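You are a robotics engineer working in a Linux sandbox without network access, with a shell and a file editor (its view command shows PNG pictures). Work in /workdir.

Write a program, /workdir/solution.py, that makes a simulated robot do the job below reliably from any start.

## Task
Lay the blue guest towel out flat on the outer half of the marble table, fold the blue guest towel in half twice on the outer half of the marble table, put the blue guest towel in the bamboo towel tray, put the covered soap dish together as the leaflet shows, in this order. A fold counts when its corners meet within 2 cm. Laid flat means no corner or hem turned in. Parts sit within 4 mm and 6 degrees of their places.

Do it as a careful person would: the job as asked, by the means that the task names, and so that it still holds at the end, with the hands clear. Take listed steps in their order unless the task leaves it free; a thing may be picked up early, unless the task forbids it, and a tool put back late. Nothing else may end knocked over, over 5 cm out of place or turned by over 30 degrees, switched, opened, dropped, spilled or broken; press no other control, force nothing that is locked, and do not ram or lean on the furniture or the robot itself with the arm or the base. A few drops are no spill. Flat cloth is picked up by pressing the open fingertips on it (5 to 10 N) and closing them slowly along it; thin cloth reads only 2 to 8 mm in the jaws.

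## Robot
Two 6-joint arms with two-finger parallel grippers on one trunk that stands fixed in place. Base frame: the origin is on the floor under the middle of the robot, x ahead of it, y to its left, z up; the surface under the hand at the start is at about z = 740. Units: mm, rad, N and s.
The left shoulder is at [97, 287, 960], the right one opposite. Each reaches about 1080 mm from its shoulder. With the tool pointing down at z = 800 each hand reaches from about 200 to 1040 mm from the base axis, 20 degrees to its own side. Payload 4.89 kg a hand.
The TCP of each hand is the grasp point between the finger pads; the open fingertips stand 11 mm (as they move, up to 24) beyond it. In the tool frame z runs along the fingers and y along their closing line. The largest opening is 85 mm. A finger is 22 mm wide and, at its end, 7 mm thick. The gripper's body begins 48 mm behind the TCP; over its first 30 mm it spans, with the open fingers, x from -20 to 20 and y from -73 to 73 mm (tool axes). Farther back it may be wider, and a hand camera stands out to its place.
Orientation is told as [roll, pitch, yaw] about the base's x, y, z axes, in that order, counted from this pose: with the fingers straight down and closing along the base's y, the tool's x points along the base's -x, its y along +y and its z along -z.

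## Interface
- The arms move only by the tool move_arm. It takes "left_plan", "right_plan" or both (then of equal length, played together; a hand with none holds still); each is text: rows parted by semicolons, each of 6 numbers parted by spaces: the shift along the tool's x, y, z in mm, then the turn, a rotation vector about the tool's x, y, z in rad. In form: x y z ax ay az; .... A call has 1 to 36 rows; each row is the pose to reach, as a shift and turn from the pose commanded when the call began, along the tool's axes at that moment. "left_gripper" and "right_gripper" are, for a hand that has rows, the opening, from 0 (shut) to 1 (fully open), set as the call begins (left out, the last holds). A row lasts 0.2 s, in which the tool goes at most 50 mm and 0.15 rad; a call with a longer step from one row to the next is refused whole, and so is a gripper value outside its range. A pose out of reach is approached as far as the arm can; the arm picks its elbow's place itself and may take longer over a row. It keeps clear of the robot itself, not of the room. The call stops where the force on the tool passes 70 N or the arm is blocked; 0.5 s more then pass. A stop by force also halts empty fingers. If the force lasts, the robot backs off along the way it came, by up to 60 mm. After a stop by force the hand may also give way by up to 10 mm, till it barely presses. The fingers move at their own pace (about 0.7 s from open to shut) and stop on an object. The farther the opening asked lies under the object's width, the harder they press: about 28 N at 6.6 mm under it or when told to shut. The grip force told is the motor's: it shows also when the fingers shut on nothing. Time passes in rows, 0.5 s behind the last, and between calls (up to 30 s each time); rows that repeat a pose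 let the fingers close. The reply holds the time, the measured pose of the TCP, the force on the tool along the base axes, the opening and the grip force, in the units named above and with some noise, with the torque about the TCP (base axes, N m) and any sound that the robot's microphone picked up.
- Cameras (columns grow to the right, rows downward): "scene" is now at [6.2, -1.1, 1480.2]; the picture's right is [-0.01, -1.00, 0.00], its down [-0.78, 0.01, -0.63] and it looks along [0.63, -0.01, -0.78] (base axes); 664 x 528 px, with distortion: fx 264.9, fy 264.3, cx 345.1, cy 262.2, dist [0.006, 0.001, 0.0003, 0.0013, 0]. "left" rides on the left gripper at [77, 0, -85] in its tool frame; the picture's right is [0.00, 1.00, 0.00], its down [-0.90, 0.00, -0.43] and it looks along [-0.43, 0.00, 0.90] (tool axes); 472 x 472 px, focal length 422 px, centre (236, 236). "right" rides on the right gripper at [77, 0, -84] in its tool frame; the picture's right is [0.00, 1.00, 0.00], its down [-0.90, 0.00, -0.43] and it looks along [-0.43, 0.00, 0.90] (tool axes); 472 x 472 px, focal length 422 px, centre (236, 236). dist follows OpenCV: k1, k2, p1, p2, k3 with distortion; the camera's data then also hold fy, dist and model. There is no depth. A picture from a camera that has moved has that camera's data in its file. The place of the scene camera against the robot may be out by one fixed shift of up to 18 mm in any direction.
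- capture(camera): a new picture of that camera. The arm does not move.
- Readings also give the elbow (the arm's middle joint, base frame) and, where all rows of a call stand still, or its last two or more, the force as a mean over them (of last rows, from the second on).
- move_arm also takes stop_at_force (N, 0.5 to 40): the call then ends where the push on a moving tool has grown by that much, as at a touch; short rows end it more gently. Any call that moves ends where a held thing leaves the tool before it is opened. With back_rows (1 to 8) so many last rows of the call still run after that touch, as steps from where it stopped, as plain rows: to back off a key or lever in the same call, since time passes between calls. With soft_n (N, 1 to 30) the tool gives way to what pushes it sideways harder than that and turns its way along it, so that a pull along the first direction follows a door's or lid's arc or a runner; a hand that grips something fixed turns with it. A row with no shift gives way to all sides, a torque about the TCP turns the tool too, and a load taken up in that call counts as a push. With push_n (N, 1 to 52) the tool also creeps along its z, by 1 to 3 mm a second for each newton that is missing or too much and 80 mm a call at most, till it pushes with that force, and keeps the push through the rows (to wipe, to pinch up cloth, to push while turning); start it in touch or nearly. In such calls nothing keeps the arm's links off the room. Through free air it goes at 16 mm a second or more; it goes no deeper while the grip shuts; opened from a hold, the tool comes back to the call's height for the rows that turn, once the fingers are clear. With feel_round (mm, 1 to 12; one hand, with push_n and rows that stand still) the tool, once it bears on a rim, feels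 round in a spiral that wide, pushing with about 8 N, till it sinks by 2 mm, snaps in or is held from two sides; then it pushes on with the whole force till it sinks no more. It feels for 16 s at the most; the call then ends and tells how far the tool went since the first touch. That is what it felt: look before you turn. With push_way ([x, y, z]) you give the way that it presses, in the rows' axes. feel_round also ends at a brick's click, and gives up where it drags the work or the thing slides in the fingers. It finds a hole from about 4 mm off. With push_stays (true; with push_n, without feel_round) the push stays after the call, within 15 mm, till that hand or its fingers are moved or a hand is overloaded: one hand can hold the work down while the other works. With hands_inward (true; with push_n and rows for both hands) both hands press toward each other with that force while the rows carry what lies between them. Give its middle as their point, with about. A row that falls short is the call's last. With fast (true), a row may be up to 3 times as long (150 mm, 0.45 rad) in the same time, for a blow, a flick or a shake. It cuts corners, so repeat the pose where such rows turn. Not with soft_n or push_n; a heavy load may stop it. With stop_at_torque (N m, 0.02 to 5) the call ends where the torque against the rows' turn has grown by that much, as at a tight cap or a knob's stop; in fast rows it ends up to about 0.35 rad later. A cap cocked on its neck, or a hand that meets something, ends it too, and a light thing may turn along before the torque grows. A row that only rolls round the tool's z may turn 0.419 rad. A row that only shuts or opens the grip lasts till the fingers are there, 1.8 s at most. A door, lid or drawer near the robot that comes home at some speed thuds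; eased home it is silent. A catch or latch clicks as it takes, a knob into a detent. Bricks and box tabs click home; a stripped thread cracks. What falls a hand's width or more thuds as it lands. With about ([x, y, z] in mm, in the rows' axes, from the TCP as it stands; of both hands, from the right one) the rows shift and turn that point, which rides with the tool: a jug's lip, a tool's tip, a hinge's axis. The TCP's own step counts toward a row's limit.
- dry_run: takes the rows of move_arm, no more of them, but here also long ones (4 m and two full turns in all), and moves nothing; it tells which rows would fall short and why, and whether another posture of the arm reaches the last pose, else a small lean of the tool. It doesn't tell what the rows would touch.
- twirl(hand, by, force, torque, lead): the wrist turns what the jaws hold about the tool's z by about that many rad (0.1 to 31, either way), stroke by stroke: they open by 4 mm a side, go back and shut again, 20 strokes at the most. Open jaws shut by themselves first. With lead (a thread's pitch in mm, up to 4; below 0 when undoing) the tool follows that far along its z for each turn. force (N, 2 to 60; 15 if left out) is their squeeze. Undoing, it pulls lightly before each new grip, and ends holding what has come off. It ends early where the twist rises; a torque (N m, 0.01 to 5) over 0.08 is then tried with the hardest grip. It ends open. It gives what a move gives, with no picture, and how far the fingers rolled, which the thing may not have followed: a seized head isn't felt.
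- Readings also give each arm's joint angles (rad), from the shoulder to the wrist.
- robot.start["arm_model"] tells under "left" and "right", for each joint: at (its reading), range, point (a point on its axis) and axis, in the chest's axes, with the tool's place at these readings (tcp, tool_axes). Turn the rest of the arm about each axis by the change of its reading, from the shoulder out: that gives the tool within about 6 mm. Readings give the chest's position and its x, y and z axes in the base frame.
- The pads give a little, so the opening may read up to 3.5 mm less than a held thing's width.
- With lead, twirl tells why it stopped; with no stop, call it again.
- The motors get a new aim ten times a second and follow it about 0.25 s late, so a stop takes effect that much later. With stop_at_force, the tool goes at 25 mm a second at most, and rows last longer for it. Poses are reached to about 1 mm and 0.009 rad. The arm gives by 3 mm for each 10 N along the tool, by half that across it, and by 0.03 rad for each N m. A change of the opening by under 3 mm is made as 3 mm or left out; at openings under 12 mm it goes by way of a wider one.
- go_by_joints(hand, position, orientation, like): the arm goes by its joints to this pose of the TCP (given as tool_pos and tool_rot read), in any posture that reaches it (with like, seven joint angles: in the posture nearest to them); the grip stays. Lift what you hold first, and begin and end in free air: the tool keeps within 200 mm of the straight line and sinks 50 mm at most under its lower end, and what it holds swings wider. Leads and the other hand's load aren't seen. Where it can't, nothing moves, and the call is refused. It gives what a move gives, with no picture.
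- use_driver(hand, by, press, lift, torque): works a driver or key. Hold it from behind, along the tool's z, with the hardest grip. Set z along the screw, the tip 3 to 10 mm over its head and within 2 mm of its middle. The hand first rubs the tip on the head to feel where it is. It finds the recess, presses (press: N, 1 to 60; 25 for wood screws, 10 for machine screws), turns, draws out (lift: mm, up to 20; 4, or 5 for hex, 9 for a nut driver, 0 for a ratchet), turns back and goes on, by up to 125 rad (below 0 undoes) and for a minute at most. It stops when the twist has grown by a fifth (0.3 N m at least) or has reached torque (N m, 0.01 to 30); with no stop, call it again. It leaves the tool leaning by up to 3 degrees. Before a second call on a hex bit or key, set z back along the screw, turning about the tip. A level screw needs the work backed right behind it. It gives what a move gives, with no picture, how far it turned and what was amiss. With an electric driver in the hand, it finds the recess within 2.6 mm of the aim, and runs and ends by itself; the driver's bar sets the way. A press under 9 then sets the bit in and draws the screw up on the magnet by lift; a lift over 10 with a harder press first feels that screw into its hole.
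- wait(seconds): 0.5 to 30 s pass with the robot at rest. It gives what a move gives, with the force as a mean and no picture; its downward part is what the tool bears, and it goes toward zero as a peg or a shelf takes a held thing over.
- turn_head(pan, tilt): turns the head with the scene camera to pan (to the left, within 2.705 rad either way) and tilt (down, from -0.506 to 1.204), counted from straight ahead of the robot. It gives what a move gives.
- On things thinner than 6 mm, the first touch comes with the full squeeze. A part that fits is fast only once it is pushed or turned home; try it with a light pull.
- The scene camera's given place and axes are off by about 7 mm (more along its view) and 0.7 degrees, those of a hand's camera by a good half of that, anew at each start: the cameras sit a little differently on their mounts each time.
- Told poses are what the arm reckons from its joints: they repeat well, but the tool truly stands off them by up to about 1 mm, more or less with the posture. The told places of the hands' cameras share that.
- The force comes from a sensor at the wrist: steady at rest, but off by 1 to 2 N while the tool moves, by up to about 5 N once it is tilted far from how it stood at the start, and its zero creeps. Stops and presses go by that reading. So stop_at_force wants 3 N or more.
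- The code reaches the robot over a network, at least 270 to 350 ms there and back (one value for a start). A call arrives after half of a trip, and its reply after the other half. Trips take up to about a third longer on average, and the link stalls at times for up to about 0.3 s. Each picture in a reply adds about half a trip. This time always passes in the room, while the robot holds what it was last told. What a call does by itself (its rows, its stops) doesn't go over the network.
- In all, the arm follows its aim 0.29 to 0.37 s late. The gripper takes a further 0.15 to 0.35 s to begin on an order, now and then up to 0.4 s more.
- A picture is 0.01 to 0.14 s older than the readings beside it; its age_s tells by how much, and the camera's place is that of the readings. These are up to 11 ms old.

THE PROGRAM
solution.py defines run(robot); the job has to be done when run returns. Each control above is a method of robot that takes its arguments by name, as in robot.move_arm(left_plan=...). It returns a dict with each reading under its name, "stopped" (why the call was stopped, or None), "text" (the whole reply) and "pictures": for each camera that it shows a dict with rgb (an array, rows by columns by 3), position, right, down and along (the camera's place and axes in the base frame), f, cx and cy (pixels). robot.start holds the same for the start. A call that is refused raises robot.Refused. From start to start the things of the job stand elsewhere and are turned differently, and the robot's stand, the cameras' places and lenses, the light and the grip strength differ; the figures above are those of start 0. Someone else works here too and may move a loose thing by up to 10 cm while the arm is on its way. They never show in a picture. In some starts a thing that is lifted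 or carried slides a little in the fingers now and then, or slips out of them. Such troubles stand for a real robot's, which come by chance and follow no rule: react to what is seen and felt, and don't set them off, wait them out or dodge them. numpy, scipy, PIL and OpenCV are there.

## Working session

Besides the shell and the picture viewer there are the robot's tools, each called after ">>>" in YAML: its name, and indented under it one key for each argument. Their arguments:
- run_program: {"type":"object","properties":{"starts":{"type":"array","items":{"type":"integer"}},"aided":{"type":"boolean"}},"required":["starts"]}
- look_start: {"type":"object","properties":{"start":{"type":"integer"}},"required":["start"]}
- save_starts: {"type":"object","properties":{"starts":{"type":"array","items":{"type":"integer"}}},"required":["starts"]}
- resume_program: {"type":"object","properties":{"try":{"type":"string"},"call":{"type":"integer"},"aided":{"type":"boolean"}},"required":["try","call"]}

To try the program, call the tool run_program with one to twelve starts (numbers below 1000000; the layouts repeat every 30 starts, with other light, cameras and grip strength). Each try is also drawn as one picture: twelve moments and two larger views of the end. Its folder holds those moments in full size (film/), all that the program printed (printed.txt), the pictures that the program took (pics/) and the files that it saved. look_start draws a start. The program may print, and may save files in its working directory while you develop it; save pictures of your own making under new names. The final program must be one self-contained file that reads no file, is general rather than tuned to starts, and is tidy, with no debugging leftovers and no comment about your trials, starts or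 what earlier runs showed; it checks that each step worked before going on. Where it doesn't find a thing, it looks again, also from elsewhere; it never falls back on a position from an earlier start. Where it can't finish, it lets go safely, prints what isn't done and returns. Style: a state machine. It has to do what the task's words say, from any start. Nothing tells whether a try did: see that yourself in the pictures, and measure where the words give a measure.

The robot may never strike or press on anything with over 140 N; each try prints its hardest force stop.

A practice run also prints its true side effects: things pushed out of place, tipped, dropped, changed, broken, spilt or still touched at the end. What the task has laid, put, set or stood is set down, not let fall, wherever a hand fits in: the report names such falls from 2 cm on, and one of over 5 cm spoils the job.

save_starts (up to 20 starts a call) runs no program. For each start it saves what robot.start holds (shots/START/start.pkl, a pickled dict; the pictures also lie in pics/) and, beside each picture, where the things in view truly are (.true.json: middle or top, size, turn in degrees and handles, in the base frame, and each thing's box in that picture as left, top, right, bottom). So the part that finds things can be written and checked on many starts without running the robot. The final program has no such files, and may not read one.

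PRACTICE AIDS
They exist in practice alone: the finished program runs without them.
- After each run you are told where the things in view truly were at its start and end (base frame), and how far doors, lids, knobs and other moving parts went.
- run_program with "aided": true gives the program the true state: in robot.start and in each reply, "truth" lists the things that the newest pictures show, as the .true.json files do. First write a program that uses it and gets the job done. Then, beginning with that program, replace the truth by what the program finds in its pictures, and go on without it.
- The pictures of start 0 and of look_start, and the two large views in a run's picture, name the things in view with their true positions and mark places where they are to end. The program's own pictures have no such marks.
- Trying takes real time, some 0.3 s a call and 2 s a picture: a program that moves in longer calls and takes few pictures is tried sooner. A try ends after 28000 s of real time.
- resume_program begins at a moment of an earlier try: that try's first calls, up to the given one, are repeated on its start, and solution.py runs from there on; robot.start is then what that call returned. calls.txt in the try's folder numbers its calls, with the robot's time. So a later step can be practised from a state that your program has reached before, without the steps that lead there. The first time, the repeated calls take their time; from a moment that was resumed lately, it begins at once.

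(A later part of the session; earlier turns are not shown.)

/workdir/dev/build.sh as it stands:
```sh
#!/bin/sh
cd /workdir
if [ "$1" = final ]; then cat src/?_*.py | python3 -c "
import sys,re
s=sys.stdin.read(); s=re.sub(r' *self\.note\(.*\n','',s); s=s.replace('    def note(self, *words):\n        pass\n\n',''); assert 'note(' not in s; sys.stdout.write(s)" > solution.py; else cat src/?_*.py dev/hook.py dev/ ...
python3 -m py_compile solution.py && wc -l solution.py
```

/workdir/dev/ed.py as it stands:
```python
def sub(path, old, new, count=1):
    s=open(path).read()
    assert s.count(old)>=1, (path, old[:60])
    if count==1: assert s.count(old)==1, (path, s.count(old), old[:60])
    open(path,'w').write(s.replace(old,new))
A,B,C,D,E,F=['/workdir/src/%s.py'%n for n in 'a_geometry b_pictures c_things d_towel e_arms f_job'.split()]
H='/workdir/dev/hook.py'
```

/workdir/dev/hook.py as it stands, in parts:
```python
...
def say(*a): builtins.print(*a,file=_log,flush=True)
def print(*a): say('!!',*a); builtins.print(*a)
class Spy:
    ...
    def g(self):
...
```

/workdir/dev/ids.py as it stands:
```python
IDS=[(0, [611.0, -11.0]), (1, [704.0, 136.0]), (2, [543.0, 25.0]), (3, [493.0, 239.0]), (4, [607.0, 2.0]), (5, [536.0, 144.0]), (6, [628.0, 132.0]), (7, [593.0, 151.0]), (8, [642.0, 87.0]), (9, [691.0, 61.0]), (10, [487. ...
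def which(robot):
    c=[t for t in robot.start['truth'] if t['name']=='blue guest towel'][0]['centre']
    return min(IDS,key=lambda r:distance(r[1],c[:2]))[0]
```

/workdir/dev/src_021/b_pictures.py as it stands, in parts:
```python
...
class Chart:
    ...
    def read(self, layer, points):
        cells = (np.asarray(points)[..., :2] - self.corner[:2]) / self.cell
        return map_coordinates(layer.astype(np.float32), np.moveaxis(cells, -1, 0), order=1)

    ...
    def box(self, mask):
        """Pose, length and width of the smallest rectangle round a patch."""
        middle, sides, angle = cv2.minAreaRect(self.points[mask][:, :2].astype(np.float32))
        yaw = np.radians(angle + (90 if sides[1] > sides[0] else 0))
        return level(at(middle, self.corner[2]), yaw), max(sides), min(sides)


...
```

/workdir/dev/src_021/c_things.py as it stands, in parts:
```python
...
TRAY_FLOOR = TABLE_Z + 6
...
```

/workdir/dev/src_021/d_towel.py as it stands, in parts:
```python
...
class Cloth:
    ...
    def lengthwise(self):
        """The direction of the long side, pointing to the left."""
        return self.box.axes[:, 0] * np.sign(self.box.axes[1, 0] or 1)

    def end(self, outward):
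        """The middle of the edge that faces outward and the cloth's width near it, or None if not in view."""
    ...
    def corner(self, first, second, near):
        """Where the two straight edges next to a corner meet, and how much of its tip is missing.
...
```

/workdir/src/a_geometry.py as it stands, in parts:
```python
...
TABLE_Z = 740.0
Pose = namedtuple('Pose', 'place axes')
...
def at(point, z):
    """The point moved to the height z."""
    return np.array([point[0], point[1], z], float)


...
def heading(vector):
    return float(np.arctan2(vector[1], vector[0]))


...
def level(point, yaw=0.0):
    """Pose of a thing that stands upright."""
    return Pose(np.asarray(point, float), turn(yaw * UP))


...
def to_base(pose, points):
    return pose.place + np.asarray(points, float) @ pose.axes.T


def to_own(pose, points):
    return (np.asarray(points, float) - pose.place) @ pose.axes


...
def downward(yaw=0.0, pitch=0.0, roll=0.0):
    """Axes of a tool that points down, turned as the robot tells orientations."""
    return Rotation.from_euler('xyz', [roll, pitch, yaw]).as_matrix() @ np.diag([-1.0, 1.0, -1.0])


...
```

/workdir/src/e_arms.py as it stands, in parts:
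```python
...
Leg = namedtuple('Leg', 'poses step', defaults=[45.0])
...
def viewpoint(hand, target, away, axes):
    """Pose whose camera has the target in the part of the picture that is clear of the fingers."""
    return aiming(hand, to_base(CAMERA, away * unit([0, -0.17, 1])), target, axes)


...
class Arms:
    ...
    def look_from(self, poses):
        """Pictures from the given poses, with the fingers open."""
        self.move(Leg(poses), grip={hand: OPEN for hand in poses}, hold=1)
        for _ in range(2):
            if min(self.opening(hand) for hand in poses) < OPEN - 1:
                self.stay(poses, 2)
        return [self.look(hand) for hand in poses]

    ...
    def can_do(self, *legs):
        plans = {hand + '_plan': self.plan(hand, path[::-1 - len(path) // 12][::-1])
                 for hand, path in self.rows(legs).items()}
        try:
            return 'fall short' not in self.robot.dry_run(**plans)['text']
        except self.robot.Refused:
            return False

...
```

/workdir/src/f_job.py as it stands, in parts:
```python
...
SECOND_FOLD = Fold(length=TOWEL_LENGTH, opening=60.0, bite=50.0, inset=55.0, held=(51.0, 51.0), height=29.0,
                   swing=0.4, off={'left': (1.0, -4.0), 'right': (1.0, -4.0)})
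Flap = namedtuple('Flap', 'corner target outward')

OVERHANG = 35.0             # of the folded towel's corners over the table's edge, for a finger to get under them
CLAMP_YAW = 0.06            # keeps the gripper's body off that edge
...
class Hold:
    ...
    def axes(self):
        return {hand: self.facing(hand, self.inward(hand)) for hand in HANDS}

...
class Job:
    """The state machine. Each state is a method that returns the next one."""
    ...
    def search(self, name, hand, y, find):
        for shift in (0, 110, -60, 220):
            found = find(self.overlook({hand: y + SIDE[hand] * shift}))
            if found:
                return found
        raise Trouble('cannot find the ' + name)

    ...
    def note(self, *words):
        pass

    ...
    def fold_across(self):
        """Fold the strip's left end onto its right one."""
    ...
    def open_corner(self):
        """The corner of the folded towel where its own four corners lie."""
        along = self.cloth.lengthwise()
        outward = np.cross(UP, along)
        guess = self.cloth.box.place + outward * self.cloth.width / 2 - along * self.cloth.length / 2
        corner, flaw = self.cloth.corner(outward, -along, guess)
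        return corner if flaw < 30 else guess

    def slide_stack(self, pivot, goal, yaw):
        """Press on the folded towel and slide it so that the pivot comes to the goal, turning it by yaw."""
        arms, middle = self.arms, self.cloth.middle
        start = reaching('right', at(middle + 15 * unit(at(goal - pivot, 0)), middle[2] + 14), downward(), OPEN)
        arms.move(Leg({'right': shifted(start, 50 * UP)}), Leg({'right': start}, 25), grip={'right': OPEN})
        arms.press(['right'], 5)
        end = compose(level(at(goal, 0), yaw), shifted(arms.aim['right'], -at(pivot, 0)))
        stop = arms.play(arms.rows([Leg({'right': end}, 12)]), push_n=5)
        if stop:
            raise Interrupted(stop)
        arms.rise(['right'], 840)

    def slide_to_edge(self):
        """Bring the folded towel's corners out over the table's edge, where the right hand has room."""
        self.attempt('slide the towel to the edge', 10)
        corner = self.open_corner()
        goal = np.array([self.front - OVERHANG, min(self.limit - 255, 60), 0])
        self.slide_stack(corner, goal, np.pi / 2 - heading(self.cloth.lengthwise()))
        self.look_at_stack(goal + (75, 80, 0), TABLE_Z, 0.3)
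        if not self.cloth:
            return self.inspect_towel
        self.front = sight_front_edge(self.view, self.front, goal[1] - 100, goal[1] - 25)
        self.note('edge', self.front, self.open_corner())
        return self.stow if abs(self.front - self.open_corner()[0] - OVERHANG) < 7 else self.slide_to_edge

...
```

View /workdir/dev/a.png

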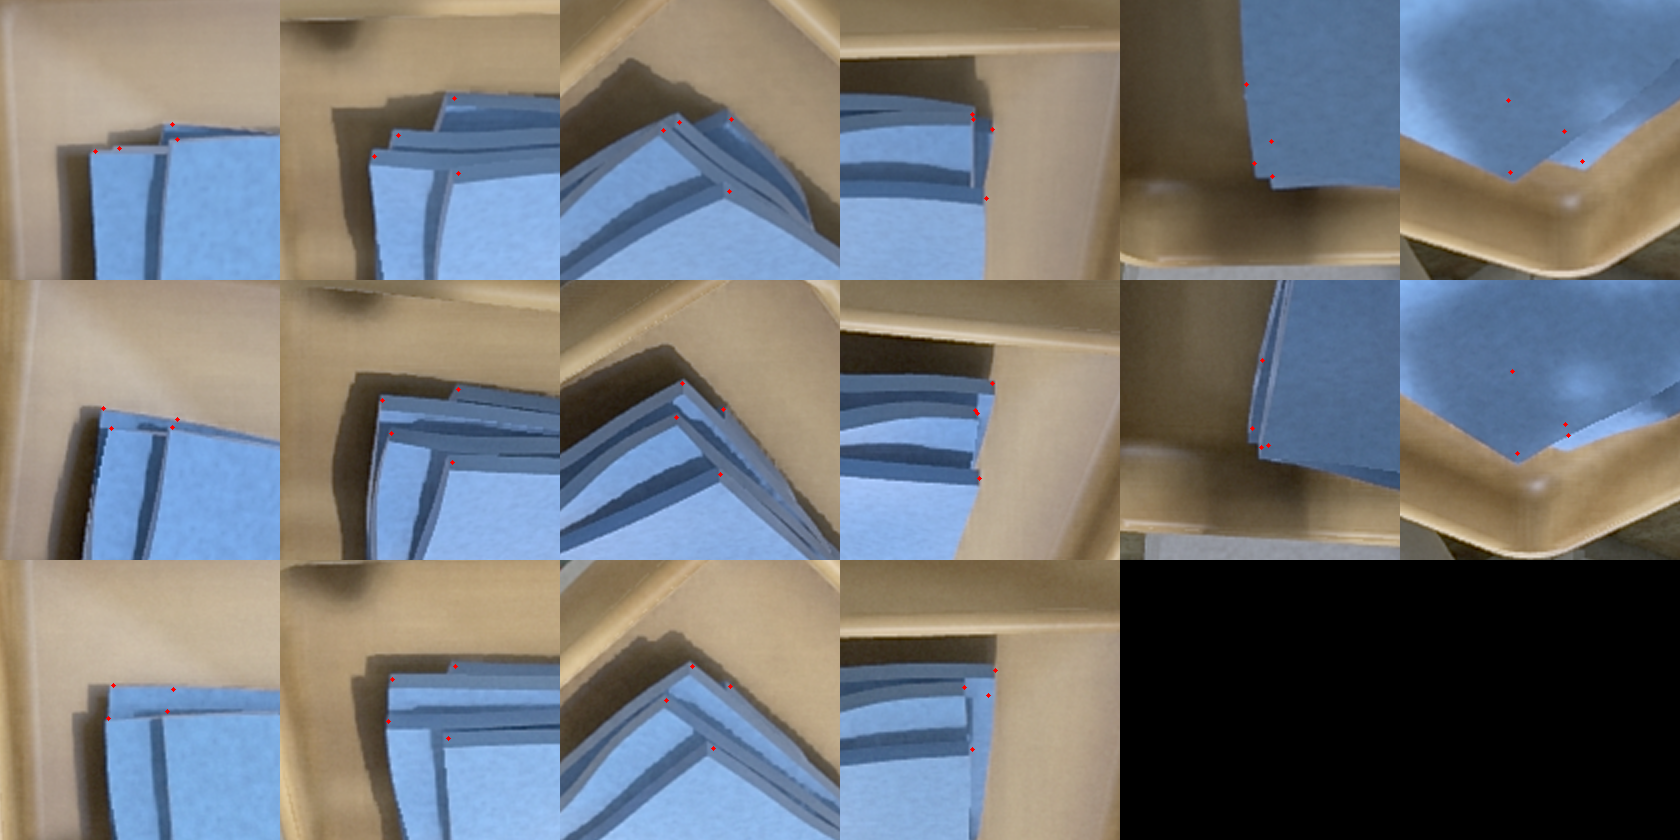

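```bash
cd /workdir/dev && python3 - <<'EOF'
import re,glob,numpy as np
num=lambda s:[float(x) for x in re.findall(r'-?\d+\.?\d*',s)]
for d in sorted(glob.glob('/workdir/runs/019_*')+glob.glob('/workdir/runs/020_*')+glob.glob('/workdir/runs/021_*')):
    T=open(d+'/log.txt').read()
    for m in re.finditer(r'RESULT F2([^\n]*)',T):
        pre=T[:m.start()]
        li,ui,t,base=np.reshape(num(m.group(1))[:12],(4,3)); f1=np.reshape(num(pre.split('RESULT F1')[-1].split('\n')[0]),(4,3))
        st=num(re.search(r'stack (.*)',T[m.end():]).group(1)); nxt=re.findall(r'^([a-z_]+) \(call',T[m.end():],re.M)[1]
        S0=num(re.findall(r'NOTE \w+ S0 (.*)',pre)[-1]); S1=num(re.findall(r'NOTE \w+ S1 (.*)',pre)[-1]); end=num(re.findall(r'NOTE end (.*)',pre)[-1])
        ws=re.findall(r'w(\d+\.\d)',pre)[-4]
        fl=num(re.findall(r'NOTE striplength (.*)',pre)[-1])
        print('%-7s F1 L %3d %3d R %3d %3d | li %3d %3d ui %3d %3d t %3d %3d sp %2d | held %4.1f reach %5.1f w %4s flare %4.1f tip-t %3d %3d| %5.1f %5.1f %s'%(d.split('/')[-1].replace('_start',':'),*f1[0][:2],*f1[1][:2],*li[:2],*ui[:2],*t[:2],num(m.group(1))[-1],S0[-2] if len(S0)>4 else -1,S1[-1] if S1 else -1,ws,fl[-1],*(np.array(end[:2])-base[:2]-t[:2]),*st[:2],nxt[:5]))
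EOF
```

```text
019:11  F1 L   3 -13 R  -3  -8 | li  -3  -8 ui -11  -1 t  -8   8 sp 17 | held 39.9 reach 192.5 w 50.7 flare 450.5 tip-t  63  32| 226.3 155.6 slide
019:5   F1 L  -5 -15 R   2 -16 | li   3 -15 ui   5 -13 t  11  -3 sp 15 | held 37.9 reach 192.1 w 50.4 flare 451.2 tip-t  46  45| 230.1 152.8 inspe
019:6   F1 L  -8 -11 R  -2 -11 | li  -3 -11 ui  -5  -7 t   3   3 sp 15 | held 40.5 reach 197.8 w 49.6 flare 459.2 tip-t  51  35| 229.4 152.2 slideTraceback (most recent call last):
  File "<stdin>", line 8, in <module>
IndexError: list index out of range
```

```bash
cd /workdir/dev && cat > f8.py <<'EOF'
import re,glob,sys,numpy as np
num=lambda s:[float(x) for x in re.findall(r'-?\d+\.?\d*',s)]
for d in sorted(sum([glob.glob(f'/workdir/runs/{r}_*') for r in sys.argv[1].split(',')],[])):
    T=open(d+'/log.txt').read()
    for m in re.finditer(r'RESULT F2([^\n]*)',T):
      try:
        pre=T[:m.start()]
        li,ui,t,base=np.reshape(num(m.group(1))[:12],(4,3)); f1=np.reshape(num(pre.split('RESULT F1')[-1].split('\n')[0]),(4,3))
        st=num(re.search(r'stack (.*)',T[m.end():]).group(1)); nxt=(re.findall(r'^([a-z_]+) \(call',T[m.end():],re.M)+['',''])[1]
        S0=num(re.findall(r'NOTE \w+ S0 (.*)',pre)[-1]); S1=num(re.findall(r'NOTE \w+ S1 (.*)',pre)[-1]); end=num(re.findall(r'NOTE end (.*)',pre)[-1])
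        ws=re.findall(r'w(\d+\.\d)',pre[:pre.rindex('NOTE end')])[-1]
        fl=num(re.findall(r'NOTE striplength (.*)',pre)[-1]); hand=re.findall(r'NOTE (\w)\w+ S0',pre)[-1]
        print('%-7s F1 L %3d %3d R %3d %3d | %s li %3d %3d ui %3d %3d t %3d %3d sp %2d | held %4.1f reach %5.1f w %4s flare %4.1f tip-t %3d %3d| %5.1f %5.1f %s'%(d.split('/')[-1].replace('_start',':'),*f1[0][:2],*f1[1][:2],hand,*li[:2],*ui[:2],*t[:2],num(m.group(1))[-1],S0[-2] if len(S0)>4 else -1,S1[-1] if S1 else -1,ws,fl[-1],*(np.array(end[:2])-base[:2]-t[:2]),*st[:2],nxt[:5]))
      except Exception as e: pass
EOF
python3 f8.py 020,021
```

```text
020:11  F1 L  -8 -15 R  -3 -10 | l li  -4 -10 ui  -5  -4 t   1   8 sp 19 | held 38.7 reach 192.2 w 14.4 flare 455.7 tip-t  56  30| 229.5 154.4 slide
020:11  F1 L -16 -17 R   2 -14 | l li  -1 -14 ui  15 -13 t  27   4 sp 33 | held 35.4 reach 190.1 w 12.9 flare 441.4 tip-t  34  34| 229.0 164.0 inspe
020:11  F1 L   3 -11 R  -1  -2 | l li  -1  -2 ui   2   1 t   3  11 sp 14 | held 41.0 reach 191.1 w 14.4 flare 442.8 tip-t  57  36| 230.3 154.9 slide
020:2   F1 L  -6 -15 R   1  -8 | r li   2  -9 ui   1  -2 t   6   5 sp 15 | held 41.1 reach 185.3 w 10.0 flare 450.5 tip-t  53  41| 228.5 150.1 slide
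020:2   F1 L -11 -12 R  -2 -12 | r li  -2 -12 ui  10 -13 t  19   1 sp 25 | held 36.8 reach 185.7 w 12.0 flare 447.3 tip-t  39  37| 231.0 161.0 inspe
020:2   F1 L  -2 -11 R   3 -14 | r li   3 -15 ui   5 -16 t   4  -3 sp 17 | held 35.4 reach 184.9 w  8.8 flare 461.1 tip-t  58  40| 229.6 151.7 
020:5   F1 L  -1 -10 R  -1 -10 | l li  -3  -9 ui   4 -15 t   7  -1 sp 16 | held 37.0 reach 192.6 w  9.2 flare 451.4 tip-t  54  42| 230.1 151.3 inspe
020:5   F1 L -24 -22 R   1 -15 | l li   1 -15 ui  10 -22 t  32 -18 sp 37 | held 58.9 reach 190.9 w  8.4 flare 435.9 tip-t  29  59| 238.4 164.4 inspe
020:5   F1 L  -7 -13 R   1 -13 | l li   2 -13 ui   7 -10 t   9  -2 sp 13 | held 36.9 reach 194.7 w  6.8 flare 445.5 tip-t  52  42| 230.0 153.7 slide
020:6   F1 L -10 -15 R  -5 -11 | l li  -6  -9 ui  -8  -4 t   3   5 sp 17 | held 36.8 reach 196.4 w 12.4 flare 451.5 tip-t  52  35| 228.5 149.5 slide
020:6   F1 L -14 -15 R   2 -10 | l li   2 -10 ui  12 -10 t  18   5 sp 22 | held 35.7 reach  -1.0 w 10.0 flare 447.3 tip-t  35  43| 232.8 157.8 inspe
020:8   F1 L  -7 -15 R   5 -10 | r li   5 -10 ui  11 -14 t  11  -1 sp 18 | held 35.9 reach 185.0 w  7.3 flare 451.5 tip-t  54  37| 234.3 160.0 inspe
020:8   F1 L  -2  -9 R   0  -8 | r li   0  -7 ui   2 -11 t   6   5 sp 16 | held 39.2 reach 189.6 w  7.7 flare 451.4 tip-t  53  40| 229.0 148.0 inspe
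020:8   F1 L   1 -13 R  12  -5 | r li   3  -7 ui   8 -12 t   5   1 sp 14 | held 22.3 reach 135.7 w  8.0 flare 448.8 tip-t  59  37| 232.9 157.4 inspe
020:9   F1 L  -9 -10 R   4 -11 | l li   3 -10 ui   6 -13 t  14   5 sp 20 | held 39.6 reach 187.8 w  8.0 flare 452.6 tip-t  45  41| 230.3 153.6 inspe
021:31  F1 L  -7 -12 R  -2 -16 | l li  -2 -13 ui   2 -15 t   5  -1 sp 15 | held 36.0 reach 177.4 w 10.4 flare  3.2 tip-t  54  39| 230.0 151.0 slide
021:33  F1 L  -3 -12 R  -7 -10 | l li  -8 -10 ui   4 -10 t   6   2 sp 18 | held 38.8 reach  -1.0 w  7.2 flare -8.2 tip-t  47  40| 227.3 157.7 inspe
021:33  F1 L  -5 -18 R  11 -10 | l li   8 -12 ui   8 -13 t  10  -1 sp 15 | held 32.8 reach 163.0 w  6.8 flare  4.7 tip-t  59  39| 235.6 157.1 inspe
021:33  F1 L -13 -17 R  -1 -15 | l li   1 -13 ui   1 -15 t  13   1 sp 20 | held 31.8 reach 175.1 w  6.5 flare  9.6 tip-t  50  41| 234.7 153.2 slide
021:34  F1 L  -2 -15 R  -3 -13 | l li  -4 -12 ui   8   3 t -11 195 sp 207 | held 83.6 reach 192.4 w  4.4 flare -4.1 tip-t  71 -159| 281.3 184.5 inspe
021:34  F1 L   4  -7 R  -1  -2 | l li  -1  -2 ui  12  -2 t   5  14 sp 17 | held 42.6 reach 182.9 w  8.3 flare  0.6 tip-t  54  38| 230.5 155.3 slide
021:37  F1 L  -4 -16 R   6 -13 | l li   4 -11 ui   5  -7 t  10  -2 sp 12 | held 32.0 reach 189.3 w  6.8 flare  0.3 tip-t  52  40| 230.6 155.7 inspe
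021:37  F1 L  -1  -9 R   1 -13 | l li   2 -12 ui   6 -10 t  13  19 sp 33 | held 40.6 reach 190.3 w  5.2 flare  6.1 tip-t  47  24| 228.9 152.8 slide
021:42  F1 L  -8 -11 R  -1 -11 | l li  -1 -12 ui  -9  -9 t  -2   4 sp 16 | held 36.1 reach 175.1 w  7.4 flare 16.4 tip-t  56  45| 227.9 152.3 slide
021:43  F1 L  -2 -13 R  -1 -13 | l li  -2 -12 ui  -8 -13 t  -9   2 sp 16 | held 37.4 reach 180.4 w  6.5 flare  0.4 tip-t  59  40| 231.4 154.7 slide
021:44  F1 L  -3 -15 R   2 -14 | l li   1 -13 ui   1 -15 t   4   1 sp 16 | held 36.8 reach 193.0 w  6.5 flare  2.9 tip-t  52  46| 232.8 153.9 slide
021:44  F1 L  -6 -15 R  -2 -10 | l li  -2 -11 ui   2 -13 t   5   2 sp 15 | held 36.8 reach 192.0 w  7.6 flare  2.5 tip-t  56  37| 232.2 152.0 slide
021:45  F1 L  -3 -17 R   1 -14 | l li  -1 -13 ui   9 -16 t   8  -5 sp 18 | held 36.4 reach 168.1 w  6.5 flare -5.5 tip-t  55  44| 233.0 155.0 slide
021:46  F1 L  -4 -15 R  -3 -14 | l li  -4 -14 ui   3 -16 t   6  -4 sp 16 | held 38.8 reach 198.5 w  6.5 flare -3.6 tip-t  52  43| 232.6 154.8 slide
021:47  F1 L  -8 -12 R  -1 -15 | l li  -2 -14 ui   0 -11 t   6  -4 sp 14 | held 29.5 reach 192.4 w 10.8 flare -1.5 tip-t  53  39| 230.4 153.8 slide
021:49  F1 L  -2 -13 R  -1 -13 | l li  -2 -12 ui   9 -12 t   7  -3 sp 15 | held 40.0 reach 190.8 w  8.2 flare -5.2 tip-t  49  46| 231.2 159.8 inspe
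021:49  F1 L  -9 -14 R  -2 -13 | l li  -3 -12 ui  -2  -9 t   7   3 sp 18 | held 43.2 reach 188.8 w  7.6 flare  2.6 tip-t  52  39| 229.5 149.0 slide
021:51  F1 L  -2  -9 R   0 -10 | l li  -1  -7 ui   6  -7 t   7   6 sp 15 | held 38.2 reach 196.0 w 13.2 flare  3.3 tip-t  53  36| 230.7 156.2 inspe
021:51  F1 L -10 -17 R  -2 -14 | l li   0 -14 ui  -1 -11 t   7   0 sp 16 | held 33.5 reach 196.4 w  6.9 flare  8.5 tip-t  52  45| 232.1 149.8 slide
```

```bash
cd /workdir/dev && python3 - <<'EOF'
import re,glob
for d in sorted(glob.glob('/workdir/runs/02[01]_*')):
    T=open(d+'/log.txt').read()
    for m in re.finditer(r'^fold_across.*?RESULT F2([^\n]*)',T,re.S|re.M):
        ws=[w for g,w in re.findall(r'g(\d+) w(\d+\.\d)',m.group(0)) if int(g)>10]
        print(d[-7:],' '.join(ws),m.group(1).split()[-1], end=' || ')
    print()
EOF
grep -A26 "^fold_across" ../runs/021_start37/log.txt | tail -27
```

```text
start11 14.4 14.1 14.1 14.4 19 || start11 14.8 12.9 12.9 12.9 33 || start11 14.4 14.4 14.4 14.4 14 || 
_start2 10.4 10.0 10.0 10.0 15 || _start2 12.8 12.0 12.0 12.0 25 || _start2 9.2 9.2 9.2 8.8 17 || 
_start5 10.8 9.2 9.2 9.2 16 || _start5 9.6 8.4 8.4 8.4 37 || _start5 8.4 6.8 6.8 6.8 13 || 
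_start6 12.8 12.4 12.4 12.4 17 || _start6 12.0 10.0 10.0 10.0 22 || 
_start8 8.8 7.3 7.3 7.3 18 || _start8 10.8 9.1 9.1 7.7 16 || _start8 12.9 8.0 8.0 8.0 14 || 
_start9 8.8 8.0 8.0 8.0 20 || 
start31 11.3 10.4 10.4 10.4 15 || 
start33 8.7 7.2 7.2 7.2 18 || start33 6.8 6.8 6.8 6.8 15 || start33 6.8 6.5 6.5 6.5 20 || 
start34 4.7 4.4 4.4 4.4 207 || start34 10.9 8.8 8.8 8.3 17 || 
start37 7.2 6.8 6.8 6.8 12 || start37 6.8 6.0 6.0 5.2 33 || 
start42 9.8 7.4 7.4 7.4 16 || 
start43 6.8 6.5 6.5 6.5 16 || 
start44 6.5 6.5 5.9 6.5 16 || start44  15 || 
start45 6.8 6.5 6.5 6.5 18 || 
start46 6.5 6.5 6.5 6.5 16 || 
start47 11.2 11.2 11.2 10.8 14 || 
start49  15 || start49 8.9 18 || 
start51 13.2 13.2 13.2 13.2 15 || start51 7.5 6.9 6.9 6.9 16 || 
fold_across (call 189)
  190 422.1  7 r [ 419.5 -337.6 1060.5] F[0 1 0] g0 w85.2  
  191 425.3 11 l [421.  289.1 891. ] F[1 0 0] g0 w60.0  
  192 427.1  4 l [420.4 288.8 771.4] F[0 0 0] g0 w60.0  
  193 428.8  3 l [420.1 289.  765.6] F[0 1 3] g0 w60.0 push_n 
  194 430.5  3 l [420.2 288.8 764.4] F[-1  0  5] g0 w60.4 push_n 
  195 433.2  2 l [420.7 289.1 769.7] F[1 1 8] g27 w6.8 push_n 
  196 437.9 18 l [424.8  62.1 903.4] F[0 0 0] g23 w6.0  
      towel [[385, 77, 879], [378, 79, 897], [368, -120, 752], [367, -109, 743]] 0.29
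    NOTE left S0 [ 367.8 -118.5  749.8] 249.1 40.6 51.0
  198 440.8  7 l [425.4 -12.7 860.5] F[0 0 0] g22 w6.0  
      towel [[384, 0, 837], [379, 2, 858], [368, -120, 752], [367, -109, 743]] 0.27
    NOTE left S1 [ 368.  -118.8  749.8] 190.3
  200 444.0  8 l [427.4 -66.5 792.8] F[1 0 1] g39 w5.2  
    NOTE end [array([427.4, -66.5, 768.9])]
  201 445.9  1 l [427.5 -66.4 793.1] F[0 0 0] g0 w49.6  
  202 448.3  7 l [ 427.4 -121.7  842.7] F[0 1 0] g0 w49.6  
  203 449.8  2 l [ 427.3 -121.6  899.5] F[0 0 0] g0 w49.6  
  204 454.2 17 l [ 418.4  620.  1059.4] F[0 0 0] g0 w49.6  
  205 457.0  9 r [475.  -24.2 980.8] F[0 0 0] g0 w85.2  
      towel [[380, -91, 778], [373, -120, 758], [369, -122, 751], [367, -110, 743]] 0.27
RESULT F2 [  2 -12   8] [  6 -10  15] [13 19 35] base [ 367 -110  743] spread 33
    stack 228.9 152.8 True
check_stack (call 206)
  207 460.6  9 r [ 449.2 -349.4 1039.7] F[0 1 0] g0 w85.2  
slide_to_edge (call 208)
  209 464.6 12 r [437.2   9.  779.8] F[0 0 1] g0 w85.2  
```

```bash
cd /workdir && python3 - <<'EOF'
import sys; sys.path.insert(0,'/workdir/dev')
from ed import *
sub(F,"OVERHANG = 35.0 ","OVERHANG = 27.0 ")
sub(F,"off={'left': (1.0, -4.0), 'right': (1.0, -4.0)}","off={'left': (1.0, -1.0), 'right': (1.0, -1.0)}")
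sub(F,"- OVERHANG) < 7 else","- OVERHANG) < 6 else")
for t in ('under','clamped','hanging','laid'): sub(F,"        self.note('look', '%s')\n"%t,"")
sub(F,'''    def slide_stack(self''','''    def look_at_corner(self, corner):
        """Low pictures of the folded towel's open corner, from before its long side and from before its short one."""
        views = []
        for yaw in (-0.2, 1.35):
            for pitch in (0.6, 0.45, 0.3, 0.1):
                poses = {'right': viewpoint('right', corner.place, 190, corner.axes @ downward(yaw, -pitch))}
                if self.arms.can_do(Leg(poses)):
                    views += self.arms.look_from(poses)
                    self.note('low', yaw, pitch)
                    break
        return views

    def slide_stack(self''')
EOF
cat > dev/x12.py <<'EOF'
def corner_views(job,floor,tag):
    job.arms.robot.state='corner'
    c=level(at(job.open_corner(),floor+12),heading(job.cloth.lengthwise())-np.pi/2); c=Pose(to_base(c,(6,8,0)),c.axes)
    n=len(LOG); job.look_at_corner(c)
    job.arms.look_from({'right':viewpoint('right',c.place,190,c.axes@downward(0.9,0.2))})
    for e in LOG[n:]: e['corner']=(tuple(c),floor,tag,tuple(job.arms.calibration['right'].mount),job.arms.calibration['right'].gains)
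_neat=Job.stack_is_neat
def _neat2(self):
    ok=_neat(self); say('    neat',ok)
    if not self.cloth or not self.cloth.whole: return False
    if self.done==2: corner_views(self,TABLE_Z,'F2')
    return self.cloth.length<250 and self.cloth.width<175
Job.stack_is_neat=_neat2
def ROUTE(job,name,out):
    if name=='stow' and out==job.check_stack:
        if job.cloth: say('    in tray',to_own(job.tray,job.cloth.box.place)); corner_views(job,TRAY_FLOOR,'tray')
        return None
    if job.arms.readings['t']>450: return None
    return out
EOF
dev/build.sh dev/x12.py
```

```text
1930 solution.py
```

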